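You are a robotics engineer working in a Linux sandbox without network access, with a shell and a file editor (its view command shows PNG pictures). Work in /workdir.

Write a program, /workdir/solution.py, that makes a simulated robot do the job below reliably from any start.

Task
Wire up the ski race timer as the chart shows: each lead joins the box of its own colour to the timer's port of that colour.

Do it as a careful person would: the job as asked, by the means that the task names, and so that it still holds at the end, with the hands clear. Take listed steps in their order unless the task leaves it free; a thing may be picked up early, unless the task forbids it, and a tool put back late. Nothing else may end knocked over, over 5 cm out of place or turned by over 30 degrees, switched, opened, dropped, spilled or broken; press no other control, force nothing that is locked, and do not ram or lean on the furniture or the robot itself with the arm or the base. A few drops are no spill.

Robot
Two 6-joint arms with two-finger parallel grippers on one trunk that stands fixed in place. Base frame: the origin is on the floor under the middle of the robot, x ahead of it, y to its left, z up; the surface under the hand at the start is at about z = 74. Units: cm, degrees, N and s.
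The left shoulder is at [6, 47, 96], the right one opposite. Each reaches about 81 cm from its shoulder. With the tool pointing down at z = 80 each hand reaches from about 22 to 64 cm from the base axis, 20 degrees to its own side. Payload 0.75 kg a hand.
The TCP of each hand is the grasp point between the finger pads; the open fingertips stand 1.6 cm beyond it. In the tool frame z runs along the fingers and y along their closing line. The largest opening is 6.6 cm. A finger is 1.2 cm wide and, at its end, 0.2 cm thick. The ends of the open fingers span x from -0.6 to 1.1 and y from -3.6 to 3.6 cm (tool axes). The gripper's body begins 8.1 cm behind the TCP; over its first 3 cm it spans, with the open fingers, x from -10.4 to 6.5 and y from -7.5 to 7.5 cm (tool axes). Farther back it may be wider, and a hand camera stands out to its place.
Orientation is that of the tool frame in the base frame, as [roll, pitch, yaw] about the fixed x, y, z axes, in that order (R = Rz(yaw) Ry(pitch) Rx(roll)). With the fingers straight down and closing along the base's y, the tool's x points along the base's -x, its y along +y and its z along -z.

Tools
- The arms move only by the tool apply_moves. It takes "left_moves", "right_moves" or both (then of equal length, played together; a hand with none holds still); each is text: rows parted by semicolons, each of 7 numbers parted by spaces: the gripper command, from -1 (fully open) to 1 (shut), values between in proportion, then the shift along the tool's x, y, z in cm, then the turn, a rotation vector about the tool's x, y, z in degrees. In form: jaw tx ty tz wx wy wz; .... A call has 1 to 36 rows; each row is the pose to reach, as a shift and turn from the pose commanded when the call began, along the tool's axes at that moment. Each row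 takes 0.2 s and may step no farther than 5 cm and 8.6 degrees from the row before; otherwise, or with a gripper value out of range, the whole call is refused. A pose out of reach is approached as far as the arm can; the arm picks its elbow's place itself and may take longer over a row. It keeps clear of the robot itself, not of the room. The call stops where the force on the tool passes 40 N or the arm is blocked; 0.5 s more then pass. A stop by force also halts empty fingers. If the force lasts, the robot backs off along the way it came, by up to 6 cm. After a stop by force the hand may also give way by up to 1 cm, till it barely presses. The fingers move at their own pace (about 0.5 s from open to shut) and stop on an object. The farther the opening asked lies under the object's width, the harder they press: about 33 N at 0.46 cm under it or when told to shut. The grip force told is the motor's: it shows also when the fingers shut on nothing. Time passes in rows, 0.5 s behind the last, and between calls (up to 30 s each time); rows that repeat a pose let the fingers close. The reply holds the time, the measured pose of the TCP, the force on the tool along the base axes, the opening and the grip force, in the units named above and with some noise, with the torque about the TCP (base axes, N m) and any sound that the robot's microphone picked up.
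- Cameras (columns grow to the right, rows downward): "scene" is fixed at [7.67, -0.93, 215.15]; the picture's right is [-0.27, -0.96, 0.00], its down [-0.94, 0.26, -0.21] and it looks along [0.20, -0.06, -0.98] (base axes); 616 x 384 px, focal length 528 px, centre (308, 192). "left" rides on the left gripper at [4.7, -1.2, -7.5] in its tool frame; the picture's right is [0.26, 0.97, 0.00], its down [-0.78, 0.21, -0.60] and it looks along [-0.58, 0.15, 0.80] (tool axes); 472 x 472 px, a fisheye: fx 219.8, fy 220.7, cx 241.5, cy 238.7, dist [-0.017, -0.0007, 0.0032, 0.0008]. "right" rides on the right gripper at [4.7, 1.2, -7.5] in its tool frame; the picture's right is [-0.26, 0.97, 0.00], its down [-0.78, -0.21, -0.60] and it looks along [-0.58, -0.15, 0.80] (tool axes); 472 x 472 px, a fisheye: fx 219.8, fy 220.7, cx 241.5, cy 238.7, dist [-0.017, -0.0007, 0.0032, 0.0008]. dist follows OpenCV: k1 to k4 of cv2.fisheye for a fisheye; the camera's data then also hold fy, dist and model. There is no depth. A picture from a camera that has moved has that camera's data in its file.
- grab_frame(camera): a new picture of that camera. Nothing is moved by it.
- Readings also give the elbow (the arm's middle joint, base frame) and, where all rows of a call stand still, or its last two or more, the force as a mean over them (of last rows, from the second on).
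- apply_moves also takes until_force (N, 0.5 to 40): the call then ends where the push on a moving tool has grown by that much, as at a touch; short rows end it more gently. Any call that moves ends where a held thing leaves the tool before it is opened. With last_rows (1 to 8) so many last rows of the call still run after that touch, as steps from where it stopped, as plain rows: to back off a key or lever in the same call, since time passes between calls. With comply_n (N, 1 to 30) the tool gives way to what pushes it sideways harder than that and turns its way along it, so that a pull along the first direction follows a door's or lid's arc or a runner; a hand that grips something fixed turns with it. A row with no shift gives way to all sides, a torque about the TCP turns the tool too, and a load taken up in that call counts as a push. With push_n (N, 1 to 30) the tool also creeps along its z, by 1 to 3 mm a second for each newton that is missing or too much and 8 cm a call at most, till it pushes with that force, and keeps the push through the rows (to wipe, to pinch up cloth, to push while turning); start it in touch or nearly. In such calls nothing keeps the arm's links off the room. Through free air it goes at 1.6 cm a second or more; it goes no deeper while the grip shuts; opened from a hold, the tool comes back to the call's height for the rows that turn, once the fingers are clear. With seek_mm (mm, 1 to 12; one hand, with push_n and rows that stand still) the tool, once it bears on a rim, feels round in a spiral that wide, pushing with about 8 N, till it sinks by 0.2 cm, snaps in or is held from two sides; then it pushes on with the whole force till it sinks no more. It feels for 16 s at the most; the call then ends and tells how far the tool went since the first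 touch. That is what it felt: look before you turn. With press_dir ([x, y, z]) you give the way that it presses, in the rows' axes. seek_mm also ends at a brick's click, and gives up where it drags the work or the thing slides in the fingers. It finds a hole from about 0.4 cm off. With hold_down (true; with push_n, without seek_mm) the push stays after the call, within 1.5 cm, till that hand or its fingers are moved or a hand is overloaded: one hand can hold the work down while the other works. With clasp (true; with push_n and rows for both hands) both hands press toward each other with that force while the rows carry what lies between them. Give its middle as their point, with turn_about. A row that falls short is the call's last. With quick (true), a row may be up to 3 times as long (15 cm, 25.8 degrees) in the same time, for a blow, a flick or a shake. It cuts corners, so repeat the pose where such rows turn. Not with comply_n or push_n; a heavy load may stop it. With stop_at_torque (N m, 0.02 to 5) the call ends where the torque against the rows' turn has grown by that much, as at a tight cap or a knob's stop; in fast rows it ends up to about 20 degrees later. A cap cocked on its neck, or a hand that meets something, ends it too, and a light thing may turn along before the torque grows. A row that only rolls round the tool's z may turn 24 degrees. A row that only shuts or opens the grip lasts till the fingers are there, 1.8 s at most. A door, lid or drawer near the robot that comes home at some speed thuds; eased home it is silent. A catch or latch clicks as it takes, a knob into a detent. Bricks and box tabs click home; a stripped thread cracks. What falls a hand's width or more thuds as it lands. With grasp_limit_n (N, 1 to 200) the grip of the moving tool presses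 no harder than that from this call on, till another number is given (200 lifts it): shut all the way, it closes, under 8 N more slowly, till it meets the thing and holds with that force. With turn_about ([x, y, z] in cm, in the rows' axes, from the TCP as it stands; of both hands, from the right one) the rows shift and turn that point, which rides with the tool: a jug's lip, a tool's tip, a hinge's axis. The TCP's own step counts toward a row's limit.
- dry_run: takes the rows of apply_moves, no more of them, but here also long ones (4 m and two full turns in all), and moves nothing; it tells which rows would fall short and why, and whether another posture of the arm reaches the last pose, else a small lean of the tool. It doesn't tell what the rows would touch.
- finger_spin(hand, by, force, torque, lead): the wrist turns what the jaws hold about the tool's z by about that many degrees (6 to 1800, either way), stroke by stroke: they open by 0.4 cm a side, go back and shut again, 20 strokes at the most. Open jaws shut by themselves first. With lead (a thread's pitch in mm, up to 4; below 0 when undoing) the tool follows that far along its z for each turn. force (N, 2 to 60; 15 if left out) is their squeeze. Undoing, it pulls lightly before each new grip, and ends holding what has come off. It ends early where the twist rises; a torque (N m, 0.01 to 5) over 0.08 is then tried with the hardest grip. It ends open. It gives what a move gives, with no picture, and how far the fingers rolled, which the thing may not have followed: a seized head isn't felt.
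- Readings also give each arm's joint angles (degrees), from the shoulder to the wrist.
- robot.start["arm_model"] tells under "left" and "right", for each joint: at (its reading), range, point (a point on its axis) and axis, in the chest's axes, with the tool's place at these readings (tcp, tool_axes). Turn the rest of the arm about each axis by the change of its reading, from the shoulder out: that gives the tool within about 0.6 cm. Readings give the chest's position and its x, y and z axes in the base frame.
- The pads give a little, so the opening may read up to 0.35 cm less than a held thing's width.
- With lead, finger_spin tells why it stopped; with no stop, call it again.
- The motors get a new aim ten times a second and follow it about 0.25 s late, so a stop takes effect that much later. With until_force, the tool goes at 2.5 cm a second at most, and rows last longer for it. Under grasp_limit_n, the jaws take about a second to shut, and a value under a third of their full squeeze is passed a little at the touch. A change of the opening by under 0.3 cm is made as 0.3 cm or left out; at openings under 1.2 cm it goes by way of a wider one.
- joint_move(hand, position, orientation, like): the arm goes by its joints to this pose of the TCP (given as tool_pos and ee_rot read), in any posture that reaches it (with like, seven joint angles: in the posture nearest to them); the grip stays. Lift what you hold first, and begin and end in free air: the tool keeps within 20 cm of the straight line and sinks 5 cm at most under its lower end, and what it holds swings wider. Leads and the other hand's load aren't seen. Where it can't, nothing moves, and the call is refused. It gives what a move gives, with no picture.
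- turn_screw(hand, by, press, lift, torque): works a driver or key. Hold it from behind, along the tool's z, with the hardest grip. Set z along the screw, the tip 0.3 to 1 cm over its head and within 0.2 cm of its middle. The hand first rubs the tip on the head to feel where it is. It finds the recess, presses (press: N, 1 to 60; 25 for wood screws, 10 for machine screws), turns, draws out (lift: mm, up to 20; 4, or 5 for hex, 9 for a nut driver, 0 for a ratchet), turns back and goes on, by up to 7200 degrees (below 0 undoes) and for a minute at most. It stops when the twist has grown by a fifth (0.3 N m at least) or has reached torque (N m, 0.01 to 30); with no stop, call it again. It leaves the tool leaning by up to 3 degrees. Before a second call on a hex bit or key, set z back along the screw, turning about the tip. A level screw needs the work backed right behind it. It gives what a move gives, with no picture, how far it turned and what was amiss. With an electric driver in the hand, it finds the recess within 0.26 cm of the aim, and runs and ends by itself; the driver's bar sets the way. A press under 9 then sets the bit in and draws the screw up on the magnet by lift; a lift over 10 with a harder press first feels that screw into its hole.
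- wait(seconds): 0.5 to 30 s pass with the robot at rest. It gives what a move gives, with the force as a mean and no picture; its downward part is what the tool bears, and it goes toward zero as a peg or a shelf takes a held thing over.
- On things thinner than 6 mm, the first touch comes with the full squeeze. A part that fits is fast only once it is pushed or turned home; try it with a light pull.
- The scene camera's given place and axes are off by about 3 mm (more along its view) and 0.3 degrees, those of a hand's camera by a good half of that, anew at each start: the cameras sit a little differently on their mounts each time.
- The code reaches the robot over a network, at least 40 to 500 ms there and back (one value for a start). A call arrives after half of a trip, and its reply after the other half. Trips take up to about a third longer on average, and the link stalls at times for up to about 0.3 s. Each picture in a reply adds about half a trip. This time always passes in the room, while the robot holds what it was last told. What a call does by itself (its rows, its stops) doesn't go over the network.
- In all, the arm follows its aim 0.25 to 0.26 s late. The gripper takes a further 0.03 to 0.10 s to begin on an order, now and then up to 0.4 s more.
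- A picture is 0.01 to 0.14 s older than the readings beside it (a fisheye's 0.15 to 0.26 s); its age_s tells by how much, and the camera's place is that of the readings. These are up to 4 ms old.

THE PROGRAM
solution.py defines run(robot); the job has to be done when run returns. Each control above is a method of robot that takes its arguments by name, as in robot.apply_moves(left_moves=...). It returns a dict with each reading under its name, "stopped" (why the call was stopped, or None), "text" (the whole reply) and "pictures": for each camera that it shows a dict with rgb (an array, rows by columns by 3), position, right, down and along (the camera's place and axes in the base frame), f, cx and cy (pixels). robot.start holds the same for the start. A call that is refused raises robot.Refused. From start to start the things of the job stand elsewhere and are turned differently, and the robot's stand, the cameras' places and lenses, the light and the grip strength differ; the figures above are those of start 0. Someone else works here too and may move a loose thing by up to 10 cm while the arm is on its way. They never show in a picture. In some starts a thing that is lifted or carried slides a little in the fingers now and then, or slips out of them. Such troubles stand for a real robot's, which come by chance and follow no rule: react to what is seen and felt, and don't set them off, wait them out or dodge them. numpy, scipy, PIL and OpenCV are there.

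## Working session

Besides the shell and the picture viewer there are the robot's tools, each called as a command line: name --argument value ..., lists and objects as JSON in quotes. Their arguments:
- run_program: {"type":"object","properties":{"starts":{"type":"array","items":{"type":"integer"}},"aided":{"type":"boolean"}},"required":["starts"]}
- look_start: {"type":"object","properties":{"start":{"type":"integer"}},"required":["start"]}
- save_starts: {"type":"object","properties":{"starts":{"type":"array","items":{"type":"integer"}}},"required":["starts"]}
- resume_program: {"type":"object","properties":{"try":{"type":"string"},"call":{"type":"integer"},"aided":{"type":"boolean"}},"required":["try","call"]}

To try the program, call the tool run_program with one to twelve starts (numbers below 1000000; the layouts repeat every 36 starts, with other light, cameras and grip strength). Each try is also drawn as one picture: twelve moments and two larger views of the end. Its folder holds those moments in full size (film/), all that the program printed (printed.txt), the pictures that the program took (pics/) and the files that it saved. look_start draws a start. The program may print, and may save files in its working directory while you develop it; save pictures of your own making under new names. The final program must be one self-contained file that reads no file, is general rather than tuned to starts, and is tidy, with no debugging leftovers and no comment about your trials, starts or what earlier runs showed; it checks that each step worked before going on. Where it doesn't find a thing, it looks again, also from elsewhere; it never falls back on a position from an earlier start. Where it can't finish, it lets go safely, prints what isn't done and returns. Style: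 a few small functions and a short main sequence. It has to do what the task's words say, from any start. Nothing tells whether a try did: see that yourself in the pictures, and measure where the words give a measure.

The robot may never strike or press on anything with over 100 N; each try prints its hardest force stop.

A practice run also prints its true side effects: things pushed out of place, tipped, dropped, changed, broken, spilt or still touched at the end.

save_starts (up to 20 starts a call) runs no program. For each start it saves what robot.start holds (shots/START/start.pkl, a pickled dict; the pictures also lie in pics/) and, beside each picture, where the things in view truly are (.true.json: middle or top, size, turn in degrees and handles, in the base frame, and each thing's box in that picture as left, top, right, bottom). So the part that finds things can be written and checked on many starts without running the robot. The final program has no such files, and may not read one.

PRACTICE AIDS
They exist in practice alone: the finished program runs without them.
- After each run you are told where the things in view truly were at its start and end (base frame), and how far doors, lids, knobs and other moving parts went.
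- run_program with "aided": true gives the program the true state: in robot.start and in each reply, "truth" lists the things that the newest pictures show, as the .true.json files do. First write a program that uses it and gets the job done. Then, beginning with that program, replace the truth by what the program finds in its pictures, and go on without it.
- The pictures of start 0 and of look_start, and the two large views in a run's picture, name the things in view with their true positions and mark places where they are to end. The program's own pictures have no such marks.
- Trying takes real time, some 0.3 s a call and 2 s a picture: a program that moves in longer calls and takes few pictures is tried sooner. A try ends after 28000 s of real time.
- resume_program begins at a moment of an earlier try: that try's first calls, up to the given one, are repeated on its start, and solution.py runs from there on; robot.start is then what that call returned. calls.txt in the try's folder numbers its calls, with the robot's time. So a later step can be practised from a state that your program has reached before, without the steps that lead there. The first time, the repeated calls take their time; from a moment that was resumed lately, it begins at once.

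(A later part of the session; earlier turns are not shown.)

run_program --starts '[66,67,68,69,70,71,72,73,74,75,76,77]' --aided false

```text
start 66: the program ran to its end; ended at 1153 s after 612 calls; force stops 5, the hardest at 40 N; side effects: none; picture: runs/040_start66/film.png
truly, at the start (base frame, cm): green lead middle [42.7, -33.8, 74.3]; green jack plug middle [41.4, -16.8, 74.7], turned 4.0 degrees; green jack plug middle [45.5, -17.2, 74.7], turned -10.0 degrees; red lead middle [42.6, 16.9, 74.3]; red jack plug middle [37.1, 1.6, 74.7], turned 156.0 degrees; red jack plug middle [41.5, -0.4, 74.7], turned -24.0 degrees; yellow lead middle [30.5, -27.7, 74.3]; yellow jack plug middle [24.6, -11.7, 74.7], turned -168.0 degrees; yellow jack plug middle [29.3, -10.8, 74.7], turned 12.0 degrees; blue lead middle [30.2, 34.5, 74.3]; blue jack plug middle [29.0, 17.5, 74.7], turned 4.0 degrees; blue jack plug middle [33.8, 17.8, 74.7], turned 4.0 degrees; wiring chart middle [69.9, 8.2, 87.3], turned -80.0 degrees
truly, at the end (base frame, cm): green lead middle [35.7, 22.1, 75.8]; green jack plug middle [48.5, 7.8, 78.5], turned 90.0 degrees; green jack plug middle [48.5, 36.0, 78.5], turned 90.0 degrees; red lead middle [33.4, -7.8, 75.4]; red jack plug middle [48.5, -21.0, 78.5], turned -92.0 degrees; red jack plug middle [48.5, 2.6, 78.5], turned -90.0 degrees; yellow lead middle [35.8, 7.8, 75.7]; yellow jack plug middle [48.5, -2.6, 78.5], turned 89.0 degrees; yellow jack plug middle [48.5, 21.5, 78.5], turned -89.0 degrees; blue lead middle [36.0, -22.5, 75.7]; blue jack plug middle [48.5, -7.8, 78.5], turned 91.0 degrees; blue jack plug middle [48.5, -37.0, 78.5], turned 90.0 degrees
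Not yet in the yellow box: the plug lies badly in the hand.
All four leads are plugged in.

start 67: the program ran to its end; ended at 1660 s after 769 calls; force stops 8, the hardest at 40 N; side effects: none; picture: runs/040_start67/film.png
truly, at the start (base frame, cm): green lead middle [47.9, -21.6, 74.3]; green jack plug middle [46.0, -4.7, 74.7], turned -2.0 degrees; green jack plug middle [50.9, -4.8, 74.7], turned -2.0 degrees; red lead middle [48.4, 37.0, 74.3]; red jack plug middle [43.6, 21.6, 74.7], turned 158.0 degrees; red jack plug middle [48.1, 19.7, 74.7], turned -22.0 degrees; yellow lead middle [33.8, -16.8, 74.3]; yellow jack plug middle [30.8, 0.0, 74.7], turned -178.0 degrees; yellow jack plug middle [35.6, 0.1, 74.7], turned -178.0 degrees; blue lead middle [30.0, 37.0, 74.3]; blue jack plug middle [31.2, 20.0, 74.7], turned 12.0 degrees; blue jack plug middle [35.9, 21.0, 74.7], turned 12.0 degrees
truly, at the end (base frame, cm): green lead middle [40.6, 32.1, 75.8]; green jack plug middle [53.5, 17.8, 78.5], turned -90.0 degrees; green jack plug middle [53.5, 46.0, 78.5], turned 90.0 degrees; red lead middle [38.6, 2.3, 75.5]; red jack plug middle [53.5, -11.0, 78.5], turned -90.0 degrees; red jack plug middle [53.5, 12.6, 78.5], turned -90.0 degrees; yellow lead middle [42.7, 11.9, 76.6]; yellow jack plug middle [53.5, 7.4, 78.5], turned -89.0 degrees; yellow jack plug middle [53.5, 31.5, 78.5], turned -89.0 degrees; blue lead middle [41.3, -10.5, 75.5]; blue jack plug middle [53.5, 2.2, 78.5], turned 91.0 degrees; blue jack plug middle [53.5, -27.0, 78.5], turned 91.0 degrees
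Not yet in the red box: the plug is held back or has slipped.
All four leads are plugged in.

start 68: the program ran to its end; ended at 1074 s after 560 calls; force stops 8, the hardest at 40 N; side effects: none; picture: runs/040_start68/film.png
truly, at the start (base frame, cm): green lead middle [34.5, -22.5, 74.4]; green jack plug middle [36.1, -5.4, 74.7], turned 176.0 degrees; green jack plug middle [40.3, -6.8, 74.7], turned 170.0 degrees; red lead middle [39.0, 23.6, 74.3]; red jack plug middle [36.1, 6.8, 74.7], turned 179.0 degrees; red jack plug middle [40.9, 6.7, 74.7], turned -1.0 degrees; yellow lead middle [29.2, -21.1, 74.3]; yellow jack plug middle [24.6, -4.5, 74.7], turned -170.0 degrees; yellow jack plug middle [29.6, -4.3, 74.7], turned -178.0 degrees; blue lead middle [31.9, 29.2, 74.3]; blue jack plug middle [26.6, 13.0, 74.7], turned -10.0 degrees; blue jack plug middle [31.3, 12.2, 74.7], turned -10.0 degrees
truly, at the end (base frame, cm): green lead middle [35.6, 21.8, 75.9]; green jack plug middle [48.5, 7.8, 78.5], turned 89.0 degrees; green jack plug middle [48.5, 36.0, 78.5], turned -88.0 degrees; red lead middle [36.2, -2.9, 75.9]; red jack plug middle [48.5, -21.0, 78.5], turned -90.0 degrees; red jack plug middle [48.5, 2.6, 78.5], turned -91.0 degrees; yellow lead middle [35.3, 5.9, 76.0]; yellow jack plug middle [48.5, -2.6, 78.5], turned 89.0 degrees; yellow jack plug middle [48.5, 21.5, 78.5], turned 90.0 degrees; blue lead middle [36.6, -22.7, 75.4]; blue jack plug middle [48.4, -7.8, 78.5], turned 91.0 degrees; blue jack plug middle [48.5, -37.0, 78.5], turned 90.0 degrees
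All four leads are plugged in.

start 69: the program ran to its end; ended at 1158 s after 620 calls; force stops 8, the hardest at 40 N; side effects: none; picture: runs/040_start69/film.png
truly, at the start (base frame, cm): green lead middle [48.1, -35.3, 74.3]; green jack plug middle [43.2, -19.8, 74.7], turned 22.0 degrees; green jack plug middle [47.7, -18.0, 74.7], turned 22.0 degrees; red lead middle [35.0, 11.0, 74.3]; red jack plug middle [42.8, -4.2, 74.7], turned -144.0 degrees; red jack plug middle [46.6, -1.4, 74.7], turned -144.0 degrees; yellow lead middle [31.4, -33.3, 74.3]; yellow jack plug middle [33.1, -16.4, 74.7], turned 166.0 degrees; yellow jack plug middle [37.8, -17.5, 74.7], turned 166.0 degrees; blue lead middle [28.1, 18.5, 74.1]; blue jack plug middle [30.5, 0.9, 74.7], turned -165.0 degrees; blue jack plug middle [35.1, 3.7, 74.7], turned -169.0 degrees
truly, at the end (base frame, cm): green lead middle [47.3, 22.2, 76.8]; green jack plug middle [53.5, 2.8, 78.5], turned 90.0 degrees; green jack plug middle [53.5, 31.0, 78.5], turned 89.0 degrees; red lead middle [41.0, -8.0, 75.8]; red jack plug middle [53.5, -26.0, 78.5], turned 91.0 degrees; red jack plug middle [53.5, -2.4, 78.5], turned 97.0 degrees; yellow lead middle [41.8, 0.4, 76.2]; yellow jack plug middle [53.5, -7.6, 78.5], turned -89.0 degrees; yellow jack plug middle [53.5, 16.5, 78.5], turned -89.0 degrees; blue lead middle [41.1, -27.2, 75.6]; blue jack plug middle [53.5, -12.8, 78.5], turned -90.0 degrees; blue jack plug middle [53.5, -42.0, 78.5], turned 90.0 degrees
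All four leads are plugged in.

start 70: the program ran to its end; ended at 1583 s after 819 calls; force stops 12, the hardest at 40 N; side effects: none; picture: runs/040_start70/film.png
truly, at the start (base frame, cm): green lead middle [43.9, -20.0, 74.3]; green jack plug middle [37.4, -4.8, 74.7], turned 22.0 degrees; green jack plug middle [41.9, -3.0, 74.7], turned 22.0 degrees; red lead middle [42.6, 30.9, 74.3]; red jack plug middle [40.0, 14.8, 74.7], turned 167.0 degrees; red jack plug middle [44.8, 13.7, 74.7], turned -13.0 degrees; yellow lead middle [38.3, -31.7, 74.3]; yellow jack plug middle [33.6, -15.3, 74.7], turned -172.0 degrees; yellow jack plug middle [38.4, -14.7, 74.7], turned -172.0 degrees; blue lead middle [30.9, 26.3, 74.3]; blue jack plug middle [26.1, 10.0, 74.7], turned -9.0 degrees; blue jack plug middle [30.8, 9.3, 74.7], turned -9.0 degrees
truly, at the end (base frame, cm): green lead middle [35.9, 21.5, 76.0]; green jack plug middle [48.5, 7.8, 78.5], turned 90.0 degrees; green jack plug middle [48.5, 36.0, 78.5], turned -89.0 degrees; red lead middle [34.1, -8.6, 77.1]; red jack plug middle [48.5, 2.6, 78.5], turned -87.0 degrees; red jack plug middle [48.5, -21.0, 78.5], turned -91.0 degrees; yellow lead middle [37.8, 4.7, 76.4]; yellow jack plug middle [48.5, -2.6, 78.5], turned 89.0 degrees; yellow jack plug middle [48.5, 21.5, 78.5], turned -88.0 degrees; blue lead middle [37.9, -17.5, 76.2]; blue jack plug middle [48.4, -7.8, 78.5], turned 102.0 degrees; blue jack plug middle [48.5, -37.0, 78.5], turned 90.0 degrees
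Not yet in the green box: the green plug is not where it was seen.
Not yet in the green port: the left hand holds no plug.
All four leads are plugged in.

start 71: the program ran to its end; ended at 1256 s after 640 calls; force stops 10, the hardest at 40 N; side effects: none; picture: runs/040_start71/film.png
truly, at the start (base frame, cm): green lead middle [42.7, -24.9, 74.3]; green jack plug middle [36.1, -10.0, 74.7], turned 28.0 degrees; green jack plug middle [40.4, -7.7, 74.7], turned 28.0 degrees; red lead middle [38.3, 31.1, 74.3]; red jack plug middle [37.8, 14.1, 74.7], turned -174.0 degrees; red jack plug middle [42.6, 14.6, 74.7], turned 6.0 degrees; yellow lead middle [30.4, -25.2, 74.3]; yellow jack plug middle [25.1, -9.0, 74.7], turned -170.0 degrees; yellow jack plug middle [29.9, -8.1, 74.7], turned -170.0 degrees; blue lead middle [31.9, 18.3, 74.3]; blue jack plug middle [33.4, 1.4, 74.7], turned 13.0 degrees; blue jack plug middle [38.1, 2.4, 74.7], turned 13.0 degrees
truly, at the end (base frame, cm): green lead middle [38.3, 21.5, 75.9]; green jack plug middle [48.5, 36.0, 78.5], turned 90.0 degrees; green jack plug middle [48.5, 7.8, 78.5], turned 88.0 degrees; red lead middle [35.6, -9.8, 75.4]; red jack plug middle [48.5, 2.6, 78.5], turned 91.0 degrees; red jack plug middle [48.5, -21.0, 78.5], turned -90.0 degrees; yellow lead middle [37.5, 11.5, 75.7]; yellow jack plug middle [48.5, -2.6, 78.5], turned -61.0 degrees; yellow jack plug middle [48.5, 21.5, 78.5], turned 88.0 degrees; blue lead middle [35.9, -22.4, 75.7]; blue jack plug middle [48.5, -7.8, 78.5], turned -91.0 degrees; blue jack plug middle [48.5, -37.0, 78.5], turned 90.0 degrees
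Not yet in the red port: the left hand holds no plug.
All four leads are plugged in.

start 72: the program ran to its end; ended at 1842 s after 835 calls; force stops 10, the hardest at 40 N; side effects: none; picture: runs/040_start72/film.png
truly, at the start (base frame, cm): green lead middle [43.7, -31.9, 74.3]; green jack plug middle [37.9, -16.7, 74.7], turned 26.0 degrees; green jack plug middle [42.3, -14.6, 74.7], turned 26.0 degrees; red lead middle [35.0, 12.1, 74.3]; red jack plug middle [34.3, -4.9, 74.7], turned -174.0 degrees; red jack plug middle [39.1, -4.5, 74.7], turned 6.0 degrees; yellow lead middle [29.8, -33.4, 74.3]; yellow jack plug middle [28.2, -16.5, 74.7], turned 177.0 degrees; yellow jack plug middle [33.0, -16.7, 74.7], turned 177.0 degrees; blue lead middle [26.2, 23.9, 74.3]; blue jack plug middle [24.0, 7.0, 74.7], turned 0.0 degrees; blue jack plug middle [28.8, 7.0, 74.7], turned 0.0 degrees; wiring chart middle [75.1, -0.3, 87.3], turned -78.0 degrees
truly, at the end (base frame, cm): green lead middle [39.8, 18.8, 76.4]; green jack plug middle [48.5, 31.0, 78.5], turned 90.0 degrees; green jack plug middle [48.5, 2.8, 78.5], turned 89.0 degrees; red lead middle [34.3, -10.6, 75.5]; red jack plug middle [48.5, -26.0, 78.5], turned -90.0 degrees; red jack plug middle [48.5, -2.4, 78.5], turned -91.0 degrees; yellow lead middle [40.6, 0.7, 77.3]; yellow jack plug middle [48.5, -7.6, 78.5], turned 89.0 degrees; yellow jack plug middle [48.5, 16.5, 78.5], turned -89.0 degrees; blue lead middle [41.1, -19.9, 76.3]; blue jack plug middle [48.5, -12.8, 78.5], turned 91.0 degrees; blue jack plug middle [48.5, -42.0, 78.5], turned 90.0 degrees
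Not yet in the yellow box: the right hand holds no plug.
Not yet in the green box: the right arm did not get to its goal.
Not yet in the green box: the plug is held back or has slipped.
Not yet in the green box: a cord is caught with the plug.
Not yet in the green box: the left hand holds no plug.
Not yet in the red port: the plug is held back or has slipped.
Not yet in the red port: the plug lies badly in the hand.
All four leads are plugged in.

start 73: the program ran to its end; ended at 1235 s after 624 calls; force stops 4, the hardest at 40 N; side effects: none; picture: runs/040_start73/film.png
truly, at the start (base frame, cm): green lead middle [45.7, -25.5, 74.3]; green jack plug middle [39.9, -10.9, 74.7], turned 32.0 degrees; green jack plug middle [44.0, -8.3, 74.7], turned 32.0 degrees; red lead middle [31.3, 19.5, 74.3]; red jack plug middle [38.1, 3.9, 74.7], turned -149.0 degrees; red jack plug middle [42.3, 6.4, 74.7], turned 31.0 degrees; yellow lead middle [25.0, -26.8, 74.3]; yellow jack plug middle [26.1, -9.8, 74.7], turned 168.0 degrees; yellow jack plug middle [30.8, -10.8, 74.7], turned 168.0 degrees; blue lead middle [36.0, 25.2, 74.4]; blue jack plug middle [27.5, 10.1, 74.7], turned 163.0 degrees; blue jack plug middle [32.2, 8.9, 74.8], turned 166.0 degrees
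truly, at the end (base frame, cm): green lead middle [38.1, 20.9, 76.3]; green jack plug middle [48.5, 36.0, 78.5], turned 90.0 degrees; green jack plug middle [48.5, 7.8, 78.5], turned 89.0 degrees; red lead middle [36.9, -6.3, 75.7]; red jack plug middle [48.5, 2.6, 78.5], turned -90.0 degrees; red jack plug middle [48.5, -21.0, 78.5], turned 91.0 degrees; yellow lead middle [36.2, 9.3, 75.9]; yellow jack plug middle [48.5, -2.6, 78.5], turned 89.0 degrees; yellow jack plug middle [48.5, 21.5, 78.5], turned 89.0 degrees; blue lead middle [36.0, -22.6, 75.5]; blue jack plug middle [48.5, -7.8, 78.5], turned 96.0 degrees; blue jack plug middle [48.5, -37.0, 78.5], turned 90.0 degrees
Not yet in the green port: the plug lies badly in the hand.
Not yet in the green port: the plug lies badly in the hand.
All four leads are plugged in.

start 74: the program ran to its end; ended at 1247 s after 667 calls; force stops 14, the hardest at 61 N; side effects: none; picture: runs/040_start74/film.png
truly, at the start (base frame, cm): green lead middle [42.6, -25.6, 74.4]; green jack plug middle [37.0, -10.2, 74.7], turned 16.0 degrees; green jack plug middle [41.6, -8.8, 74.7], turned 17.0 degrees; red lead middle [38.2, 18.3, 74.3]; red jack plug middle [36.2, 1.4, 74.7], turned -178.0 degrees; red jack plug middle [41.0, 1.6, 74.7], turned 2.0 degrees; yellow lead middle [40.9, -36.5, 74.3]; yellow jack plug middle [38.2, -19.7, 74.7], turned -179.0 degrees; yellow jack plug middle [43.0, -19.6, 74.7], turned -179.0 degrees; blue lead middle [31.2, 24.3, 74.3]; blue jack plug middle [25.9, 8.2, 74.7], turned -11.0 degrees; blue jack plug middle [30.6, 7.3, 74.7], turned -11.0 degrees
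truly, at the end (base frame, cm): green lead middle [40.8, 14.3, 76.4]; green jack plug middle [48.5, 7.8, 78.5], turned -90.0 degrees; green jack plug middle [48.5, 36.0, 78.5], turned 90.0 degrees; red lead middle [40.4, -0.2, 77.0]; red jack plug middle [48.5, -21.0, 78.5], turned -90.0 degrees; red jack plug middle [48.5, 2.6, 78.5], turned -90.0 degrees; yellow lead middle [36.1, 7.7, 75.5]; yellow jack plug middle [48.5, -2.6, 78.5], turned 87.0 degrees; yellow jack plug middle [48.5, 21.5, 78.5], turned -89.0 degrees; blue lead middle [38.6, -16.0, 75.8]; blue jack plug middle [48.5, -7.8, 78.5], turned 91.0 degrees; blue jack plug middle [48.5, -37.0, 78.5], turned -93.0 degrees
Not yet in the blue port: the right arm did not get to its goal.
Not yet in the blue port: the right arm did not get to its goal.
Not yet in the blue port: the right arm did not get to its goal.
Not yet in the green port: the plug lies badly in the hand.
All four leads are plugged in.

start 75: the program ran to its end; ended at 1292 s after 693 calls; force stops 6, the hardest at 60 N; side effects: none; picture: runs/040_start75/film.png
truly, at the start (base frame, cm): green lead middle [44.6, -26.3, 74.3]; green jack plug middle [40.2, -9.8, 74.7], turned 7.0 degrees; green jack plug middle [45.0, -9.3, 74.7], turned 7.0 degrees; red lead middle [36.1, 32.2, 74.3]; red jack plug middle [41.2, 16.0, 74.7], turned -154.0 degrees; red jack plug middle [45.5, 18.1, 74.7], turned 26.0 degrees; yellow lead middle [25.1, -33.5, 74.3]; yellow jack plug middle [25.1, -16.5, 74.7], turned 172.0 degrees; yellow jack plug middle [29.8, -17.1, 74.7], turned 172.0 degrees; blue lead middle [31.9, 17.0, 74.3]; blue jack plug middle [31.4, 0.0, 74.7], turned 6.0 degrees; blue jack plug middle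 [36.1, 0.5, 74.7], turned 6.0 degrees
truly, at the end (base frame, cm): green lead middle [40.3, 16.0, 77.1]; green jack plug middle [48.5, 36.0, 78.5], turned -88.0 degrees; green jack plug middle [48.5, 7.8, 78.5], turned 89.0 degrees; red lead middle [40.1, -0.8, 77.2]; red jack plug middle [48.5, 2.6, 78.5], turned 91.0 degrees; red jack plug middle [48.5, -21.0, 78.5], turned -93.0 degrees; yellow lead middle [38.2, 8.3, 76.1]; yellow jack plug middle [48.5, -2.6, 78.5], turned 89.0 degrees; yellow jack plug middle [48.5, 21.5, 78.5], turned -91.0 degrees; blue lead middle [36.2, -21.9, 75.6]; blue jack plug middle [48.5, -7.8, 78.5], turned 90.0 degrees; blue jack plug middle [48.5, -37.0, 78.5], turned -92.0 degrees
Not yet in the green box: a cord is caught with the plug.
Not yet in the red box: the plug is held back or has slipped.
Not yet in the red box: the left arm did not get to its goal.
All four leads are plugged in.

start 76: the program ran to its end; ended at 2610 s after 1381 calls; force stops 104, the hardest at 40 N; side effects: none; picture: runs/040_start76/film.png
truly, at the start (base frame, cm): green lead middle [42.6, -16.7, 74.3]; green jack plug middle [37.2, -0.6, 74.7], turned 10.0 degrees; green jack plug middle [42.0, 0.3, 74.7], turned 10.0 degrees; red lead middle [47.9, 23.9, 76.7]; red jack plug middle [38.8, 11.2, 74.7], turned 155.0 degrees; red jack plug middle [43.2, 9.2, 74.7], turned 156.0 degrees; yellow lead middle [27.0, -34.6, 74.3]; yellow jack plug middle [27.1, -17.6, 74.7], turned 171.0 degrees; yellow jack plug middle [31.8, -18.3, 74.7], turned 171.0 degrees; blue lead middle [36.2, 22.6, 74.3]; blue jack plug middle [26.4, 8.7, 74.7], turned -27.0 degrees; blue jack plug middle [30.7, 6.5, 74.7], turned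 -27.0 degrees
truly, at the end (base frame, cm): green lead middle [35.5, 22.0, 75.9]; green jack plug middle [48.5, 7.8, 78.5], turned 90.0 degrees; green jack plug middle [48.5, 36.0, 78.5], turned -88.0 degrees; red lead middle [33.6, -7.0, 77.1]; red jack plug middle [48.5, -21.0, 78.5], turned 91.0 degrees; red jack plug middle [48.5, 2.6, 78.5], turned 90.0 degrees; yellow lead middle [42.7, 6.9, 77.6]; yellow jack plug middle [48.5, -2.6, 78.5], turned 89.0 degrees; yellow jack plug middle [48.2, 21.5, 78.5], turned -89.0 degrees; blue lead middle [37.4, -20.7, 75.9]; blue jack plug middle [48.5, -7.8, 78.5], turned 90.0 degrees; blue jack plug middle [48.5, -37.0, 78.5], turned -93.0 degrees
Not yet in the blue box: the plug lies badly in the hand.
Not yet in the yellow box: something is in the way in the yellow box.
Not yet in the yellow box: something is in the way in the yellow box.
Not yet in the yellow box: the yellow plug cannot be grasped as it lies.
Not yet in the red port: the left arm did not get to its goal.
Not plugged in fully: yellow box.

start 77: the program ran to its end; ended at 2016 s after 1054 calls; force stops 24, the hardest at 54 N; side effects: none; picture: runs/040_start77/film.png
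truly, at the start (base frame, cm): green lead middle [37.8, -19.3, 74.3]; green jack plug middle [37.6, -2.0, 74.7], turned -17.0 degrees; green jack plug middle [42.3, -3.4, 74.7], turned -17.0 degrees; red lead middle [37.5, 31.0, 74.3]; red jack plug middle [39.5, 14.1, 74.7], turned -165.0 degrees; red jack plug middle [44.1, 15.4, 74.7], turned 15.0 degrees; yellow lead middle [27.3, -32.1, 74.3]; yellow jack plug middle [28.0, -15.1, 74.7], turned 170.0 degrees; yellow jack plug middle [32.7, -15.9, 74.7], turned 170.0 degrees; blue lead middle [21.2, 15.3, 72.3]; blue jack plug middle [24.7, -0.9, 74.7], turned -155.0 degrees; blue jack plug middle [29.0, 1.1, 74.7], turned -154.0 degrees; wiring chart middle [73.1, 0.1, 87.3], turned -75.0 degrees
truly, at the end (base frame, cm): green lead middle [43.5, 13.2, 78.9]; green jack plug middle [48.5, 7.8, 78.5], turned -89.0 degrees; green jack plug middle [48.5, 36.0, 78.5], turned 90.0 degrees; red lead middle [39.6, -4.2, 78.9]; red jack plug middle [48.5, 2.6, 78.5], turned -90.0 degrees; red jack plug middle [48.5, -21.0, 78.5], turned 89.0 degrees; yellow lead middle [42.6, 3.6, 78.7]; yellow jack plug middle [48.5, -2.6, 78.5], turned 88.0 degrees; yellow jack plug middle [48.5, 21.5, 78.5], turned 89.0 degrees; blue lead middle [36.1, -22.5, 75.4]; blue jack plug middle [48.5, -7.8, 78.5], turned 93.0 degrees; blue jack plug middle [48.5, -37.0, 78.5], turned -92.0 degrees
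Not yet in the blue port: the plug is held back or has slipped.
Not yet in the green port: a cord is caught with the plug.
Not yet in the green port: the plug is held back or has slipped.
Not yet in the red port: there is no plug in the red port.
Not yet in the red port: the plug lies badly in the hand.
Not yet in the red port: the plug lies badly in the hand.
Not yet in the red port: the plug is held back or has slipped.
Not yet in the red port: the plug lies badly in the hand.
Not yet in the red port: the red plug is not where it was seen.
Not yet in the red port: a cord is caught with the plug.
Not yet in the red box: the red plug cannot be grasped as it lies.
Not yet in the red port: the left arm did not get to its goal.
Not yet in the red port: the left arm did not get to its goal.
Not yet in the red port: the left arm did not get to its goal.
Not yet in the red port: the left arm did not get to its goal.
Not yet in the red port: the left arm did not get to its goal.
Not yet in the red port: the left arm did not get to its goal.
Not yet in the red port: the left arm did not get to its goal.
All four leads are plugged in.
```

```bash
cd /workdir && cat w25.py w26.py; head -c 1500 runs/040_start76/calls.txt; ls runs/040_start76 runs/040_start76/pics | head -30
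```

```text
import sys,glob,json,numpy as np,cv2,os
d=glob.glob('runs/'+sys.argv[1]+'*')[0]
rows=[]
for f in glob.glob(d+'/pics/*.json'):
    n,cam=os.path.basename(f)[:-5].split('_')[:2]
    if 'true' in f: continue
    j=json.load(open(f));rows.append((int(n),cam,np.round(j['position'],1).tolist(),np.round(j['along'],2).tolist()))
lo,hi=int(sys.argv[2]),int(sys.argv[3])
for r in sorted(rows):
    if lo<=r[0]<=hi and r[2][2]<100: print(*r,end=' | ')
import sys,glob,numpy as np,cv2
d=glob.glob('runs/'+sys.argv[1]+'*')[0];ims=[]
for n in sys.argv[2].split(','):
    f=glob.glob(f'{d}/pics/{int(n):03d}_*.png')[0];im=cv2.imread(f)[::-1,::-1]
    im=(255*(im/255.)**.75).astype(np.uint8)[70:390,76:396].copy();cv2.putText(im,n,(5,20),0,.7,(255,255,255),2);ims.append(im)
while len(ims)%4: ims.append(ims[0]*0)
cv2.imwrite('v/a.png',np.vstack([np.hstack(ims[i:i+4]) for i in range(0,len(ims),4)]))
1 1.6 s joint_move
2 3.1 s joint_move
3 5.4 s apply_moves
4 5.5 s grab_frame
5 9.6 s apply_moves
6 9.7 s grab_frame
7 13.4 s apply_moves
8 13.6 s grab_frame
9 15.7 s apply_moves
10 15.8 s grab_frame
11 17.6 s apply_moves
12 17.7 s grab_frame
13 19.4 s apply_moves
14 19.5 s grab_frame
15 22.6 s apply_moves
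16 22.8 s grab_frame
17 24.7 s apply_moves
18 24.9 s grab_frame
19 27.8 s apply_moves
20 27.9 s grab_frame
21 30.1 s apply_moves
22 30.2 s grab_frame
23 31.7 s apply_moves
24 34.2 s apply_moves
25 34.3 s grab_frame
26 38.5 s apply_moves
27 38.6 s grab_frame
28 42.3 s apply_moves
29 42.4 s grab_frame
30 44.5 s apply_moves
31 44.7 s grab_frame
32 46.4 s apply_moves
33 46.5 s grab_frame
34 48.2 s apply_moves
35 48.5 s grab_frame
36 51.8 s apply_moves
37 51.9 s grab_frame
38 54.0 s apply_moves
39 54.2 s grab_frame
40 57.1 s apply_moves
41 57.2 s grab_frame
42 59.4 s apply_moves
43 59.5 s grab_frame
44 61.0 s apply_moves
45 72.5 s apply_moves
46 72.6 s grab_frame
47 74.5 s joint_move
48 77.1 s apply_moves
49 77.3 s grab_frame
50 79.1 s joint_move
51 111.2 s apply_moves
52 111.3 s grab_frame
53 113.3 s apply_moves
54 114.6 s apply_moves
55 115.6 s apply_moves
56 116.7 s apply_moves
57 118.0 s apply_moves
58 119.1 s apply_moves
59 120.6 s apply_moves
60 128.5 s apply_moves
61 130.6 s apply_moves
62 138.4 s apply_moves
63 139.3 s apply_moves
64 140.3 s apply_moves
65 141.6 s apply_moves
66 143.9 s apply_moves
67 145.8 s apply_moves
68 151.1 s apply_moves
69 153.7 s apply_moves
70 15runs/040_start76:
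calls.txt
film
film.png
pics
printed.txt
solution.py

runs/040_start76/pics:
000_left.json
000_left.png
000_right.json
000_right.png
000_scene.json
000_scene.png
005_left.json
005_left.png
007_left.json
007_left.png
010_left.json
010_left.png
012_left.json
012_left.png
014_left.json
014_left.png
017_left.json
017_left.png
019_left.json
019_left.png
022_left.json
```

View /workdir/runs/040_start76/film.png

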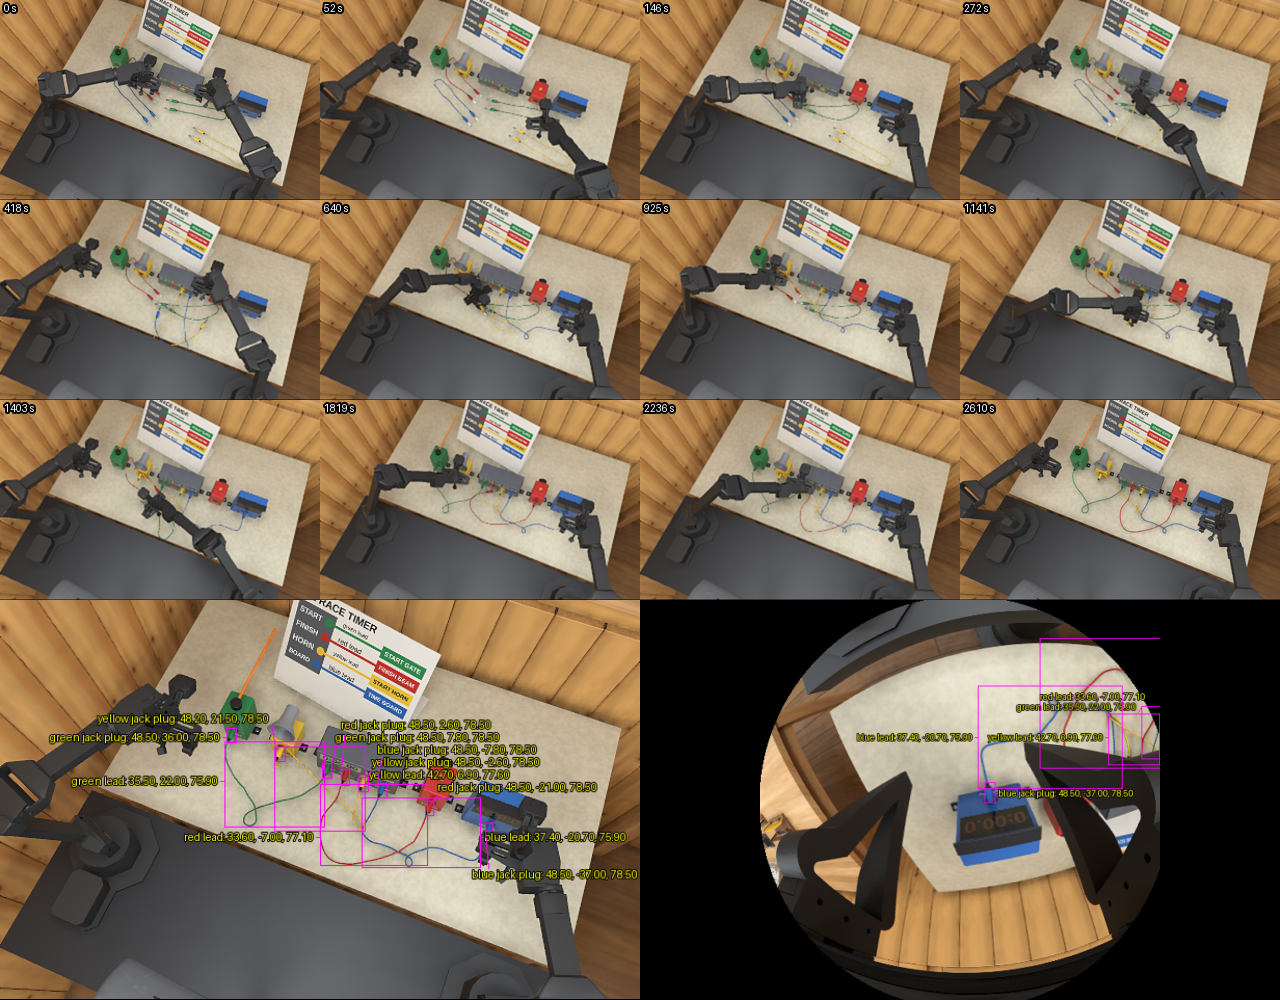

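```bash
cd /workdir && python3 w25.py 040_start76 230 1381 | tr '|' '\n' | awk '{y=$4+0; if (y>17 && y<26) print}' | head -80
```

```text
 370 left [31.0, 20.0, 87.8] [0.8, 0.14, -0.58] 
 396 left [36.2, 20.1, 88.4] [0.9, 0.15, -0.4] 
 417 left [36.1, 20.2, 88.6] [0.9, 0.16, -0.41] 
 438 left [36.2, 20.1, 88.6] [0.9, 0.15, -0.42] 
 481 left [31.1, 20.3, 87.6] [0.8, 0.15, -0.58] 
 504 left [35.2, 20.1, 86.5] [0.95, 0.14, -0.29] 
 525 left [36.2, 20.1, 88.6] [0.9, 0.16, -0.41] 
 545 left [36.4, 20.3, 88.6] [0.9, 0.16, -0.41] 
 642 left [31.0, 20.2, 87.9] [0.8, 0.15, -0.58] 
 668 left [35.1, 20.2, 86.8] [0.95, 0.16, -0.27] 
 689 left [36.1, 20.3, 88.6] [0.9, 0.16, -0.41] 
 709 left [36.0, 20.2, 88.5] [0.9, 0.16, -0.4] 
 730 left [35.9, 20.3, 88.6] [0.9, 0.15, -0.4] 
 1002 left [35.8, 20.3, 89.9] [0.91, 0.14, -0.4] 
 1023 left [36.2, 20.2, 88.5] [0.89, 0.17, -0.43] 
 1039 left [36.4, 20.2, 88.8] [0.9, 0.17, -0.41] 
 1056 left [36.5, 20.5, 89.0] [0.9, 0.16, -0.4] 
 1168 left [35.7, 20.3, 90.2] [0.9, 0.15, -0.4] 
 1189 left [36.3, 20.3, 88.7] [0.89, 0.16, -0.42] 
 1209 left [36.6, 20.2, 88.7] [0.9, 0.17, -0.41] 
 1228 left [36.7, 20.2, 88.8] [0.9, 0.16, -0.41] 
 1280 left [35.6, 20.3, 90.0] [0.9, 0.15, -0.4] 
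 1300 left [36.0, 20.3, 88.4] [0.89, 0.17, -0.42] 
 1322 left [36.8, 20.3, 88.7] [0.9, 0.16, -0.41] 
 1339 left [37.0, 20.5, 88.7] [0.89, 0.16, -0.42] 
 1370 left [35.7, 20.4, 90.0] [0.91, 0.14, -0.4] 
```

```bash
cd /workdir && python3 w26.py 040_start76 370,396,481,525,642,689,1002,1370
```

```text
(no output)
```

View /workdir/v/a.png

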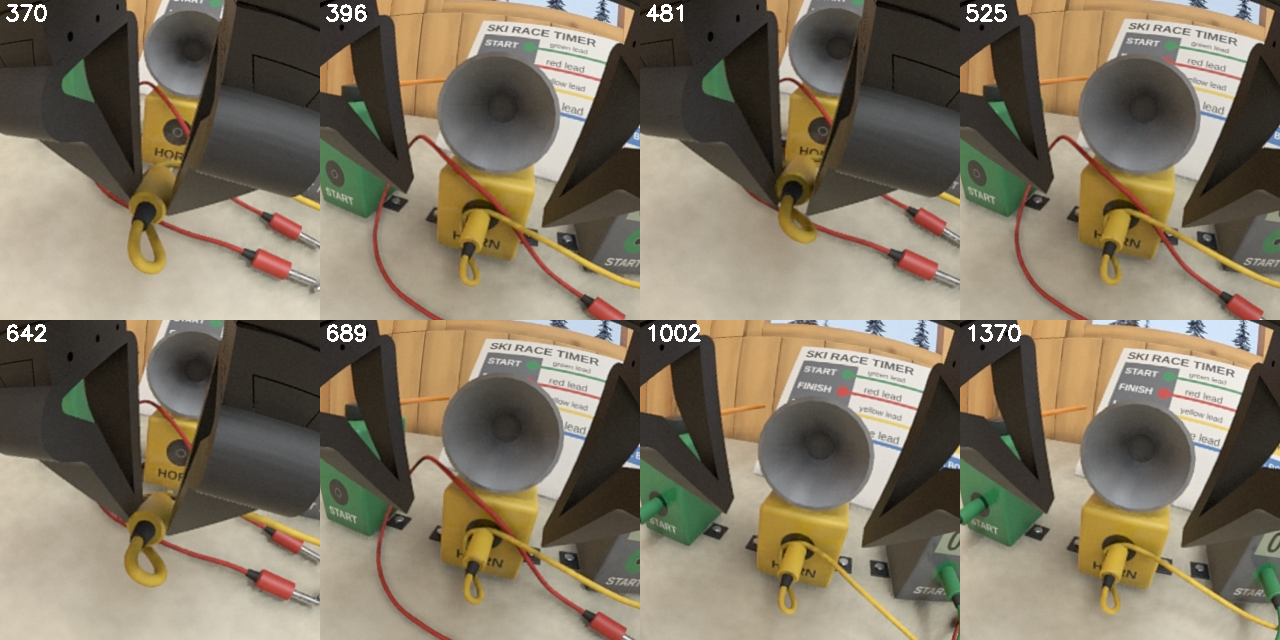

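```bash
cd /workdir && python3 w25.py 040_start76 290 645 | tr '|' '\n' | awk '{z=$5+0; if (z<96) print}' | head -40
```

```text
302 right [37.7, -34.0, 89.9] [0.82, -0.26, -0.5] 
 313 right [37.6, -21.0, 87.1] [0.67, -0.61, -0.43] 
 336 right [39.8, -11.6, 91.0] [-0.37, -0.25, -0.89] 
 359 left [41.0, 11.2, 86.9] [-0.47, -0.78, -0.41] 
 370 left [31.0, 20.0, 87.8] [0.8, 0.14, -0.58] 
 396 left [36.2, 20.1, 88.4] [0.9, 0.15, -0.4] 
 417 left [36.1, 20.2, 88.6] [0.9, 0.16, -0.41] 
 438 left [36.2, 20.1, 88.6] [0.9, 0.15, -0.42] 
 470 left [36.5, 11.2, 87.1] [-0.01, -0.91, -0.41] 
 481 left [31.1, 20.3, 87.6] [0.8, 0.15, -0.58] 
 504 left [35.2, 20.1, 86.5] [0.95, 0.14, -0.29] 
 525 left [36.2, 20.1, 88.6] [0.9, 0.16, -0.41] 
 545 left [36.4, 20.3, 88.6] [0.9, 0.16, -0.41] 
 579 right [43.3, -4.5, 86.7] [-0.65, 0.68, -0.34] 
 589 right [27.9, -3.2, 89.3] [0.71, 0.08, -0.7] 
 609 left [31.0, 3.3, 89.0] [0.71, -0.09, -0.69] 
 631 left [23.7, -6.1, 86.9] [0.86, 0.3, -0.41] 
 642 left [31.0, 20.2, 87.9] [0.8, 0.15, -0.58] 
 
```

```bash
cd /workdir && python3 - <<'EOF'
import glob,numpy as np,cv2
d='runs/040_start76';ims=[]
for n in (336,359,370,470,481,579,609,631):
    f=glob.glob(f'{d}/pics/{n:03d}_*.png')[0];im=cv2.imread(f)[::-1,::-1]
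    im=(255*(im/255.)**.75).astype(np.uint8)[130:400,101:371];im=cv2.resize(im,None,fx=1.5,fy=1.5,interpolation=cv2.INTER_CUBIC);cv2.putText(im,str(n),(5,20),0,.7,(255,255,255),2);ims.append(im)
cv2.imwrite('v/a.png',np.vstack([np.hstack(ims[i:i+4]) for i in range(0,len(ims),4)]))
EOF
```

```text
(no output)
```

View /workdir/v/a.png

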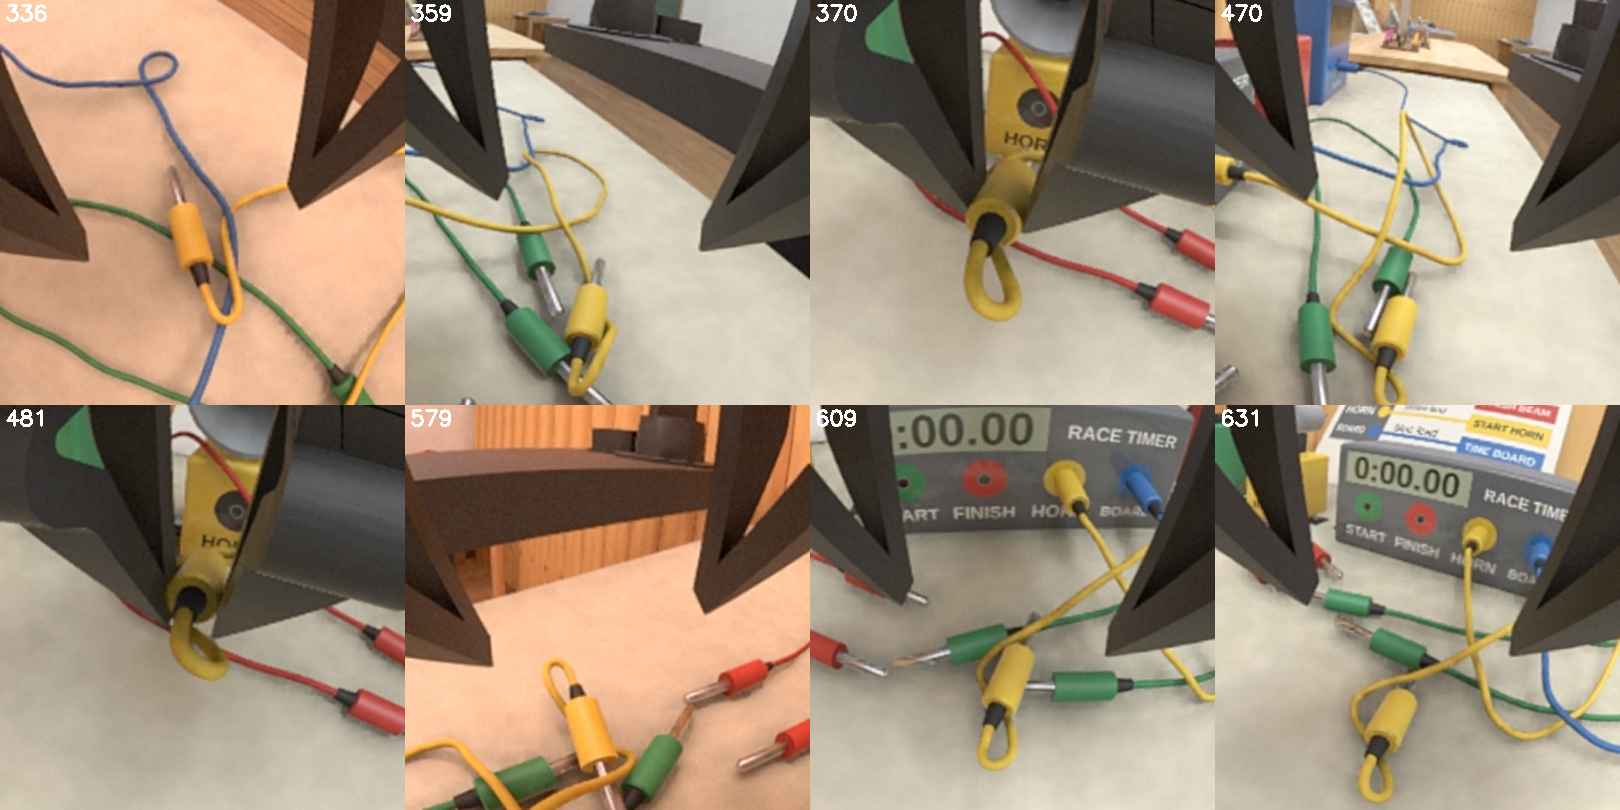

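```bash
cd /workdir && python3 w25.py 040_start74 50 260 | tr '|' '\n' | awk '{z=$5+0; if (z<96) print}' | head -30; sed -n '95,190p' runs/040_start74/calls.txt | awk '{printf "%s:%s:%s ", $1,$2,substr($4,1,1)}'
```

```text
 64 right [37.3, -29.6, 87.0] [0.2, 0.9, -0.39] 
 77 right [31.1, -1.8, 87.5] [0.75, -0.21, -0.63] 
 103 right [37.0, -1.8, 88.2] [0.84, -0.22, -0.49] 
 116 right [40.0, -16.1, 87.2] [0.76, 0.56, -0.32] 
 130 right [39.7, -16.2, 87.1] [0.76, 0.57, -0.31] 
 143 right [40.1, -16.2, 87.1] [0.76, 0.57, -0.32] 
 157 left [26.7, 17.8, 88.0] [-0.01, -0.92, -0.4] 
 168 left [30.4, -5.0, 87.2] [0.8, -0.12, -0.58] 
 197 left [35.8, -4.6, 88.0] [0.88, -0.05, -0.47] 
 208 left [26.6, 11.9, 89.5] [0.58, -0.47, -0.67] 
 232 right [33.3, 4.1, 90.7] [0.01, -0.45, -0.89] 
 256 right [34.1, -2.1, 86.9] [-0.07, -0.91, -0.41] 
 
95:178.7:a 96:179.7:a 97:181.1:a 98:183.0:j 99:186.0:a 100:186.1:g 101:188.1:j 102:190.9:a 103:190.9:g 104:192.9:j 105:197.4:a 106:197.5:g 107:199.4:a 108:200.5:a 109:201.9:a 110:203.8:j 111:206.0:a 112:206.0:g 113:207.6:j 114:209.8:a 115:209.9:g 116:211.5:j 117:215.9:a 118:216.0:g 119:218.1:a 120:219.2:a 121:220.6:a 122:222.5:j 123:225.1:a 124:225.2:g 125:227.0:j 126:229.6:a 127:229.6:g 128:231.4:j 129:238.5:a 130:238.6:g 131:240.5:a 132:241.7:a 133:242.7:a 134:243.7:a 135:245.2:a 136:246.2:a 137:247.6:a 138:254.4:a 139:259.9:a 140:259.9:g 141:261.6:a 142:262.6:a 143:263.6:a 144:264.6:a 145:265.6:a 146:266.6:a 147:267.6:a 148:268.5:a 149:271.1:a 150:273.7:a 151:276.3:a 152:278.8:a 153:281.0:a 154:283.7:a 155:285.9:a 156:288.1:a 157:291.2:a 158:293.8:a 159:296.4:a 160:299.0:a 161:301.1:a 162:302.1:a 163:303.5:a 164:305.1:a 165:306.4:a 166:306.5:g 167:308.2:a 168:309.9:j 169:312.6:a 170:312.6:g 171:314.4:j 172:317.0:a 173:317.1:g 174:318.9:j 175:325.2:a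 176:325.3:g 177:327.2:a 178:328.5:a 179:329.5:a 180:330.5:a 181:331.7:a 182:332.7:a 183:334.1:a 184:338.9:a 185:342.7:a 186:343.7:a 187:344.9:a 188:346.3:a 189:348.1:a 190:351.6:a 
```

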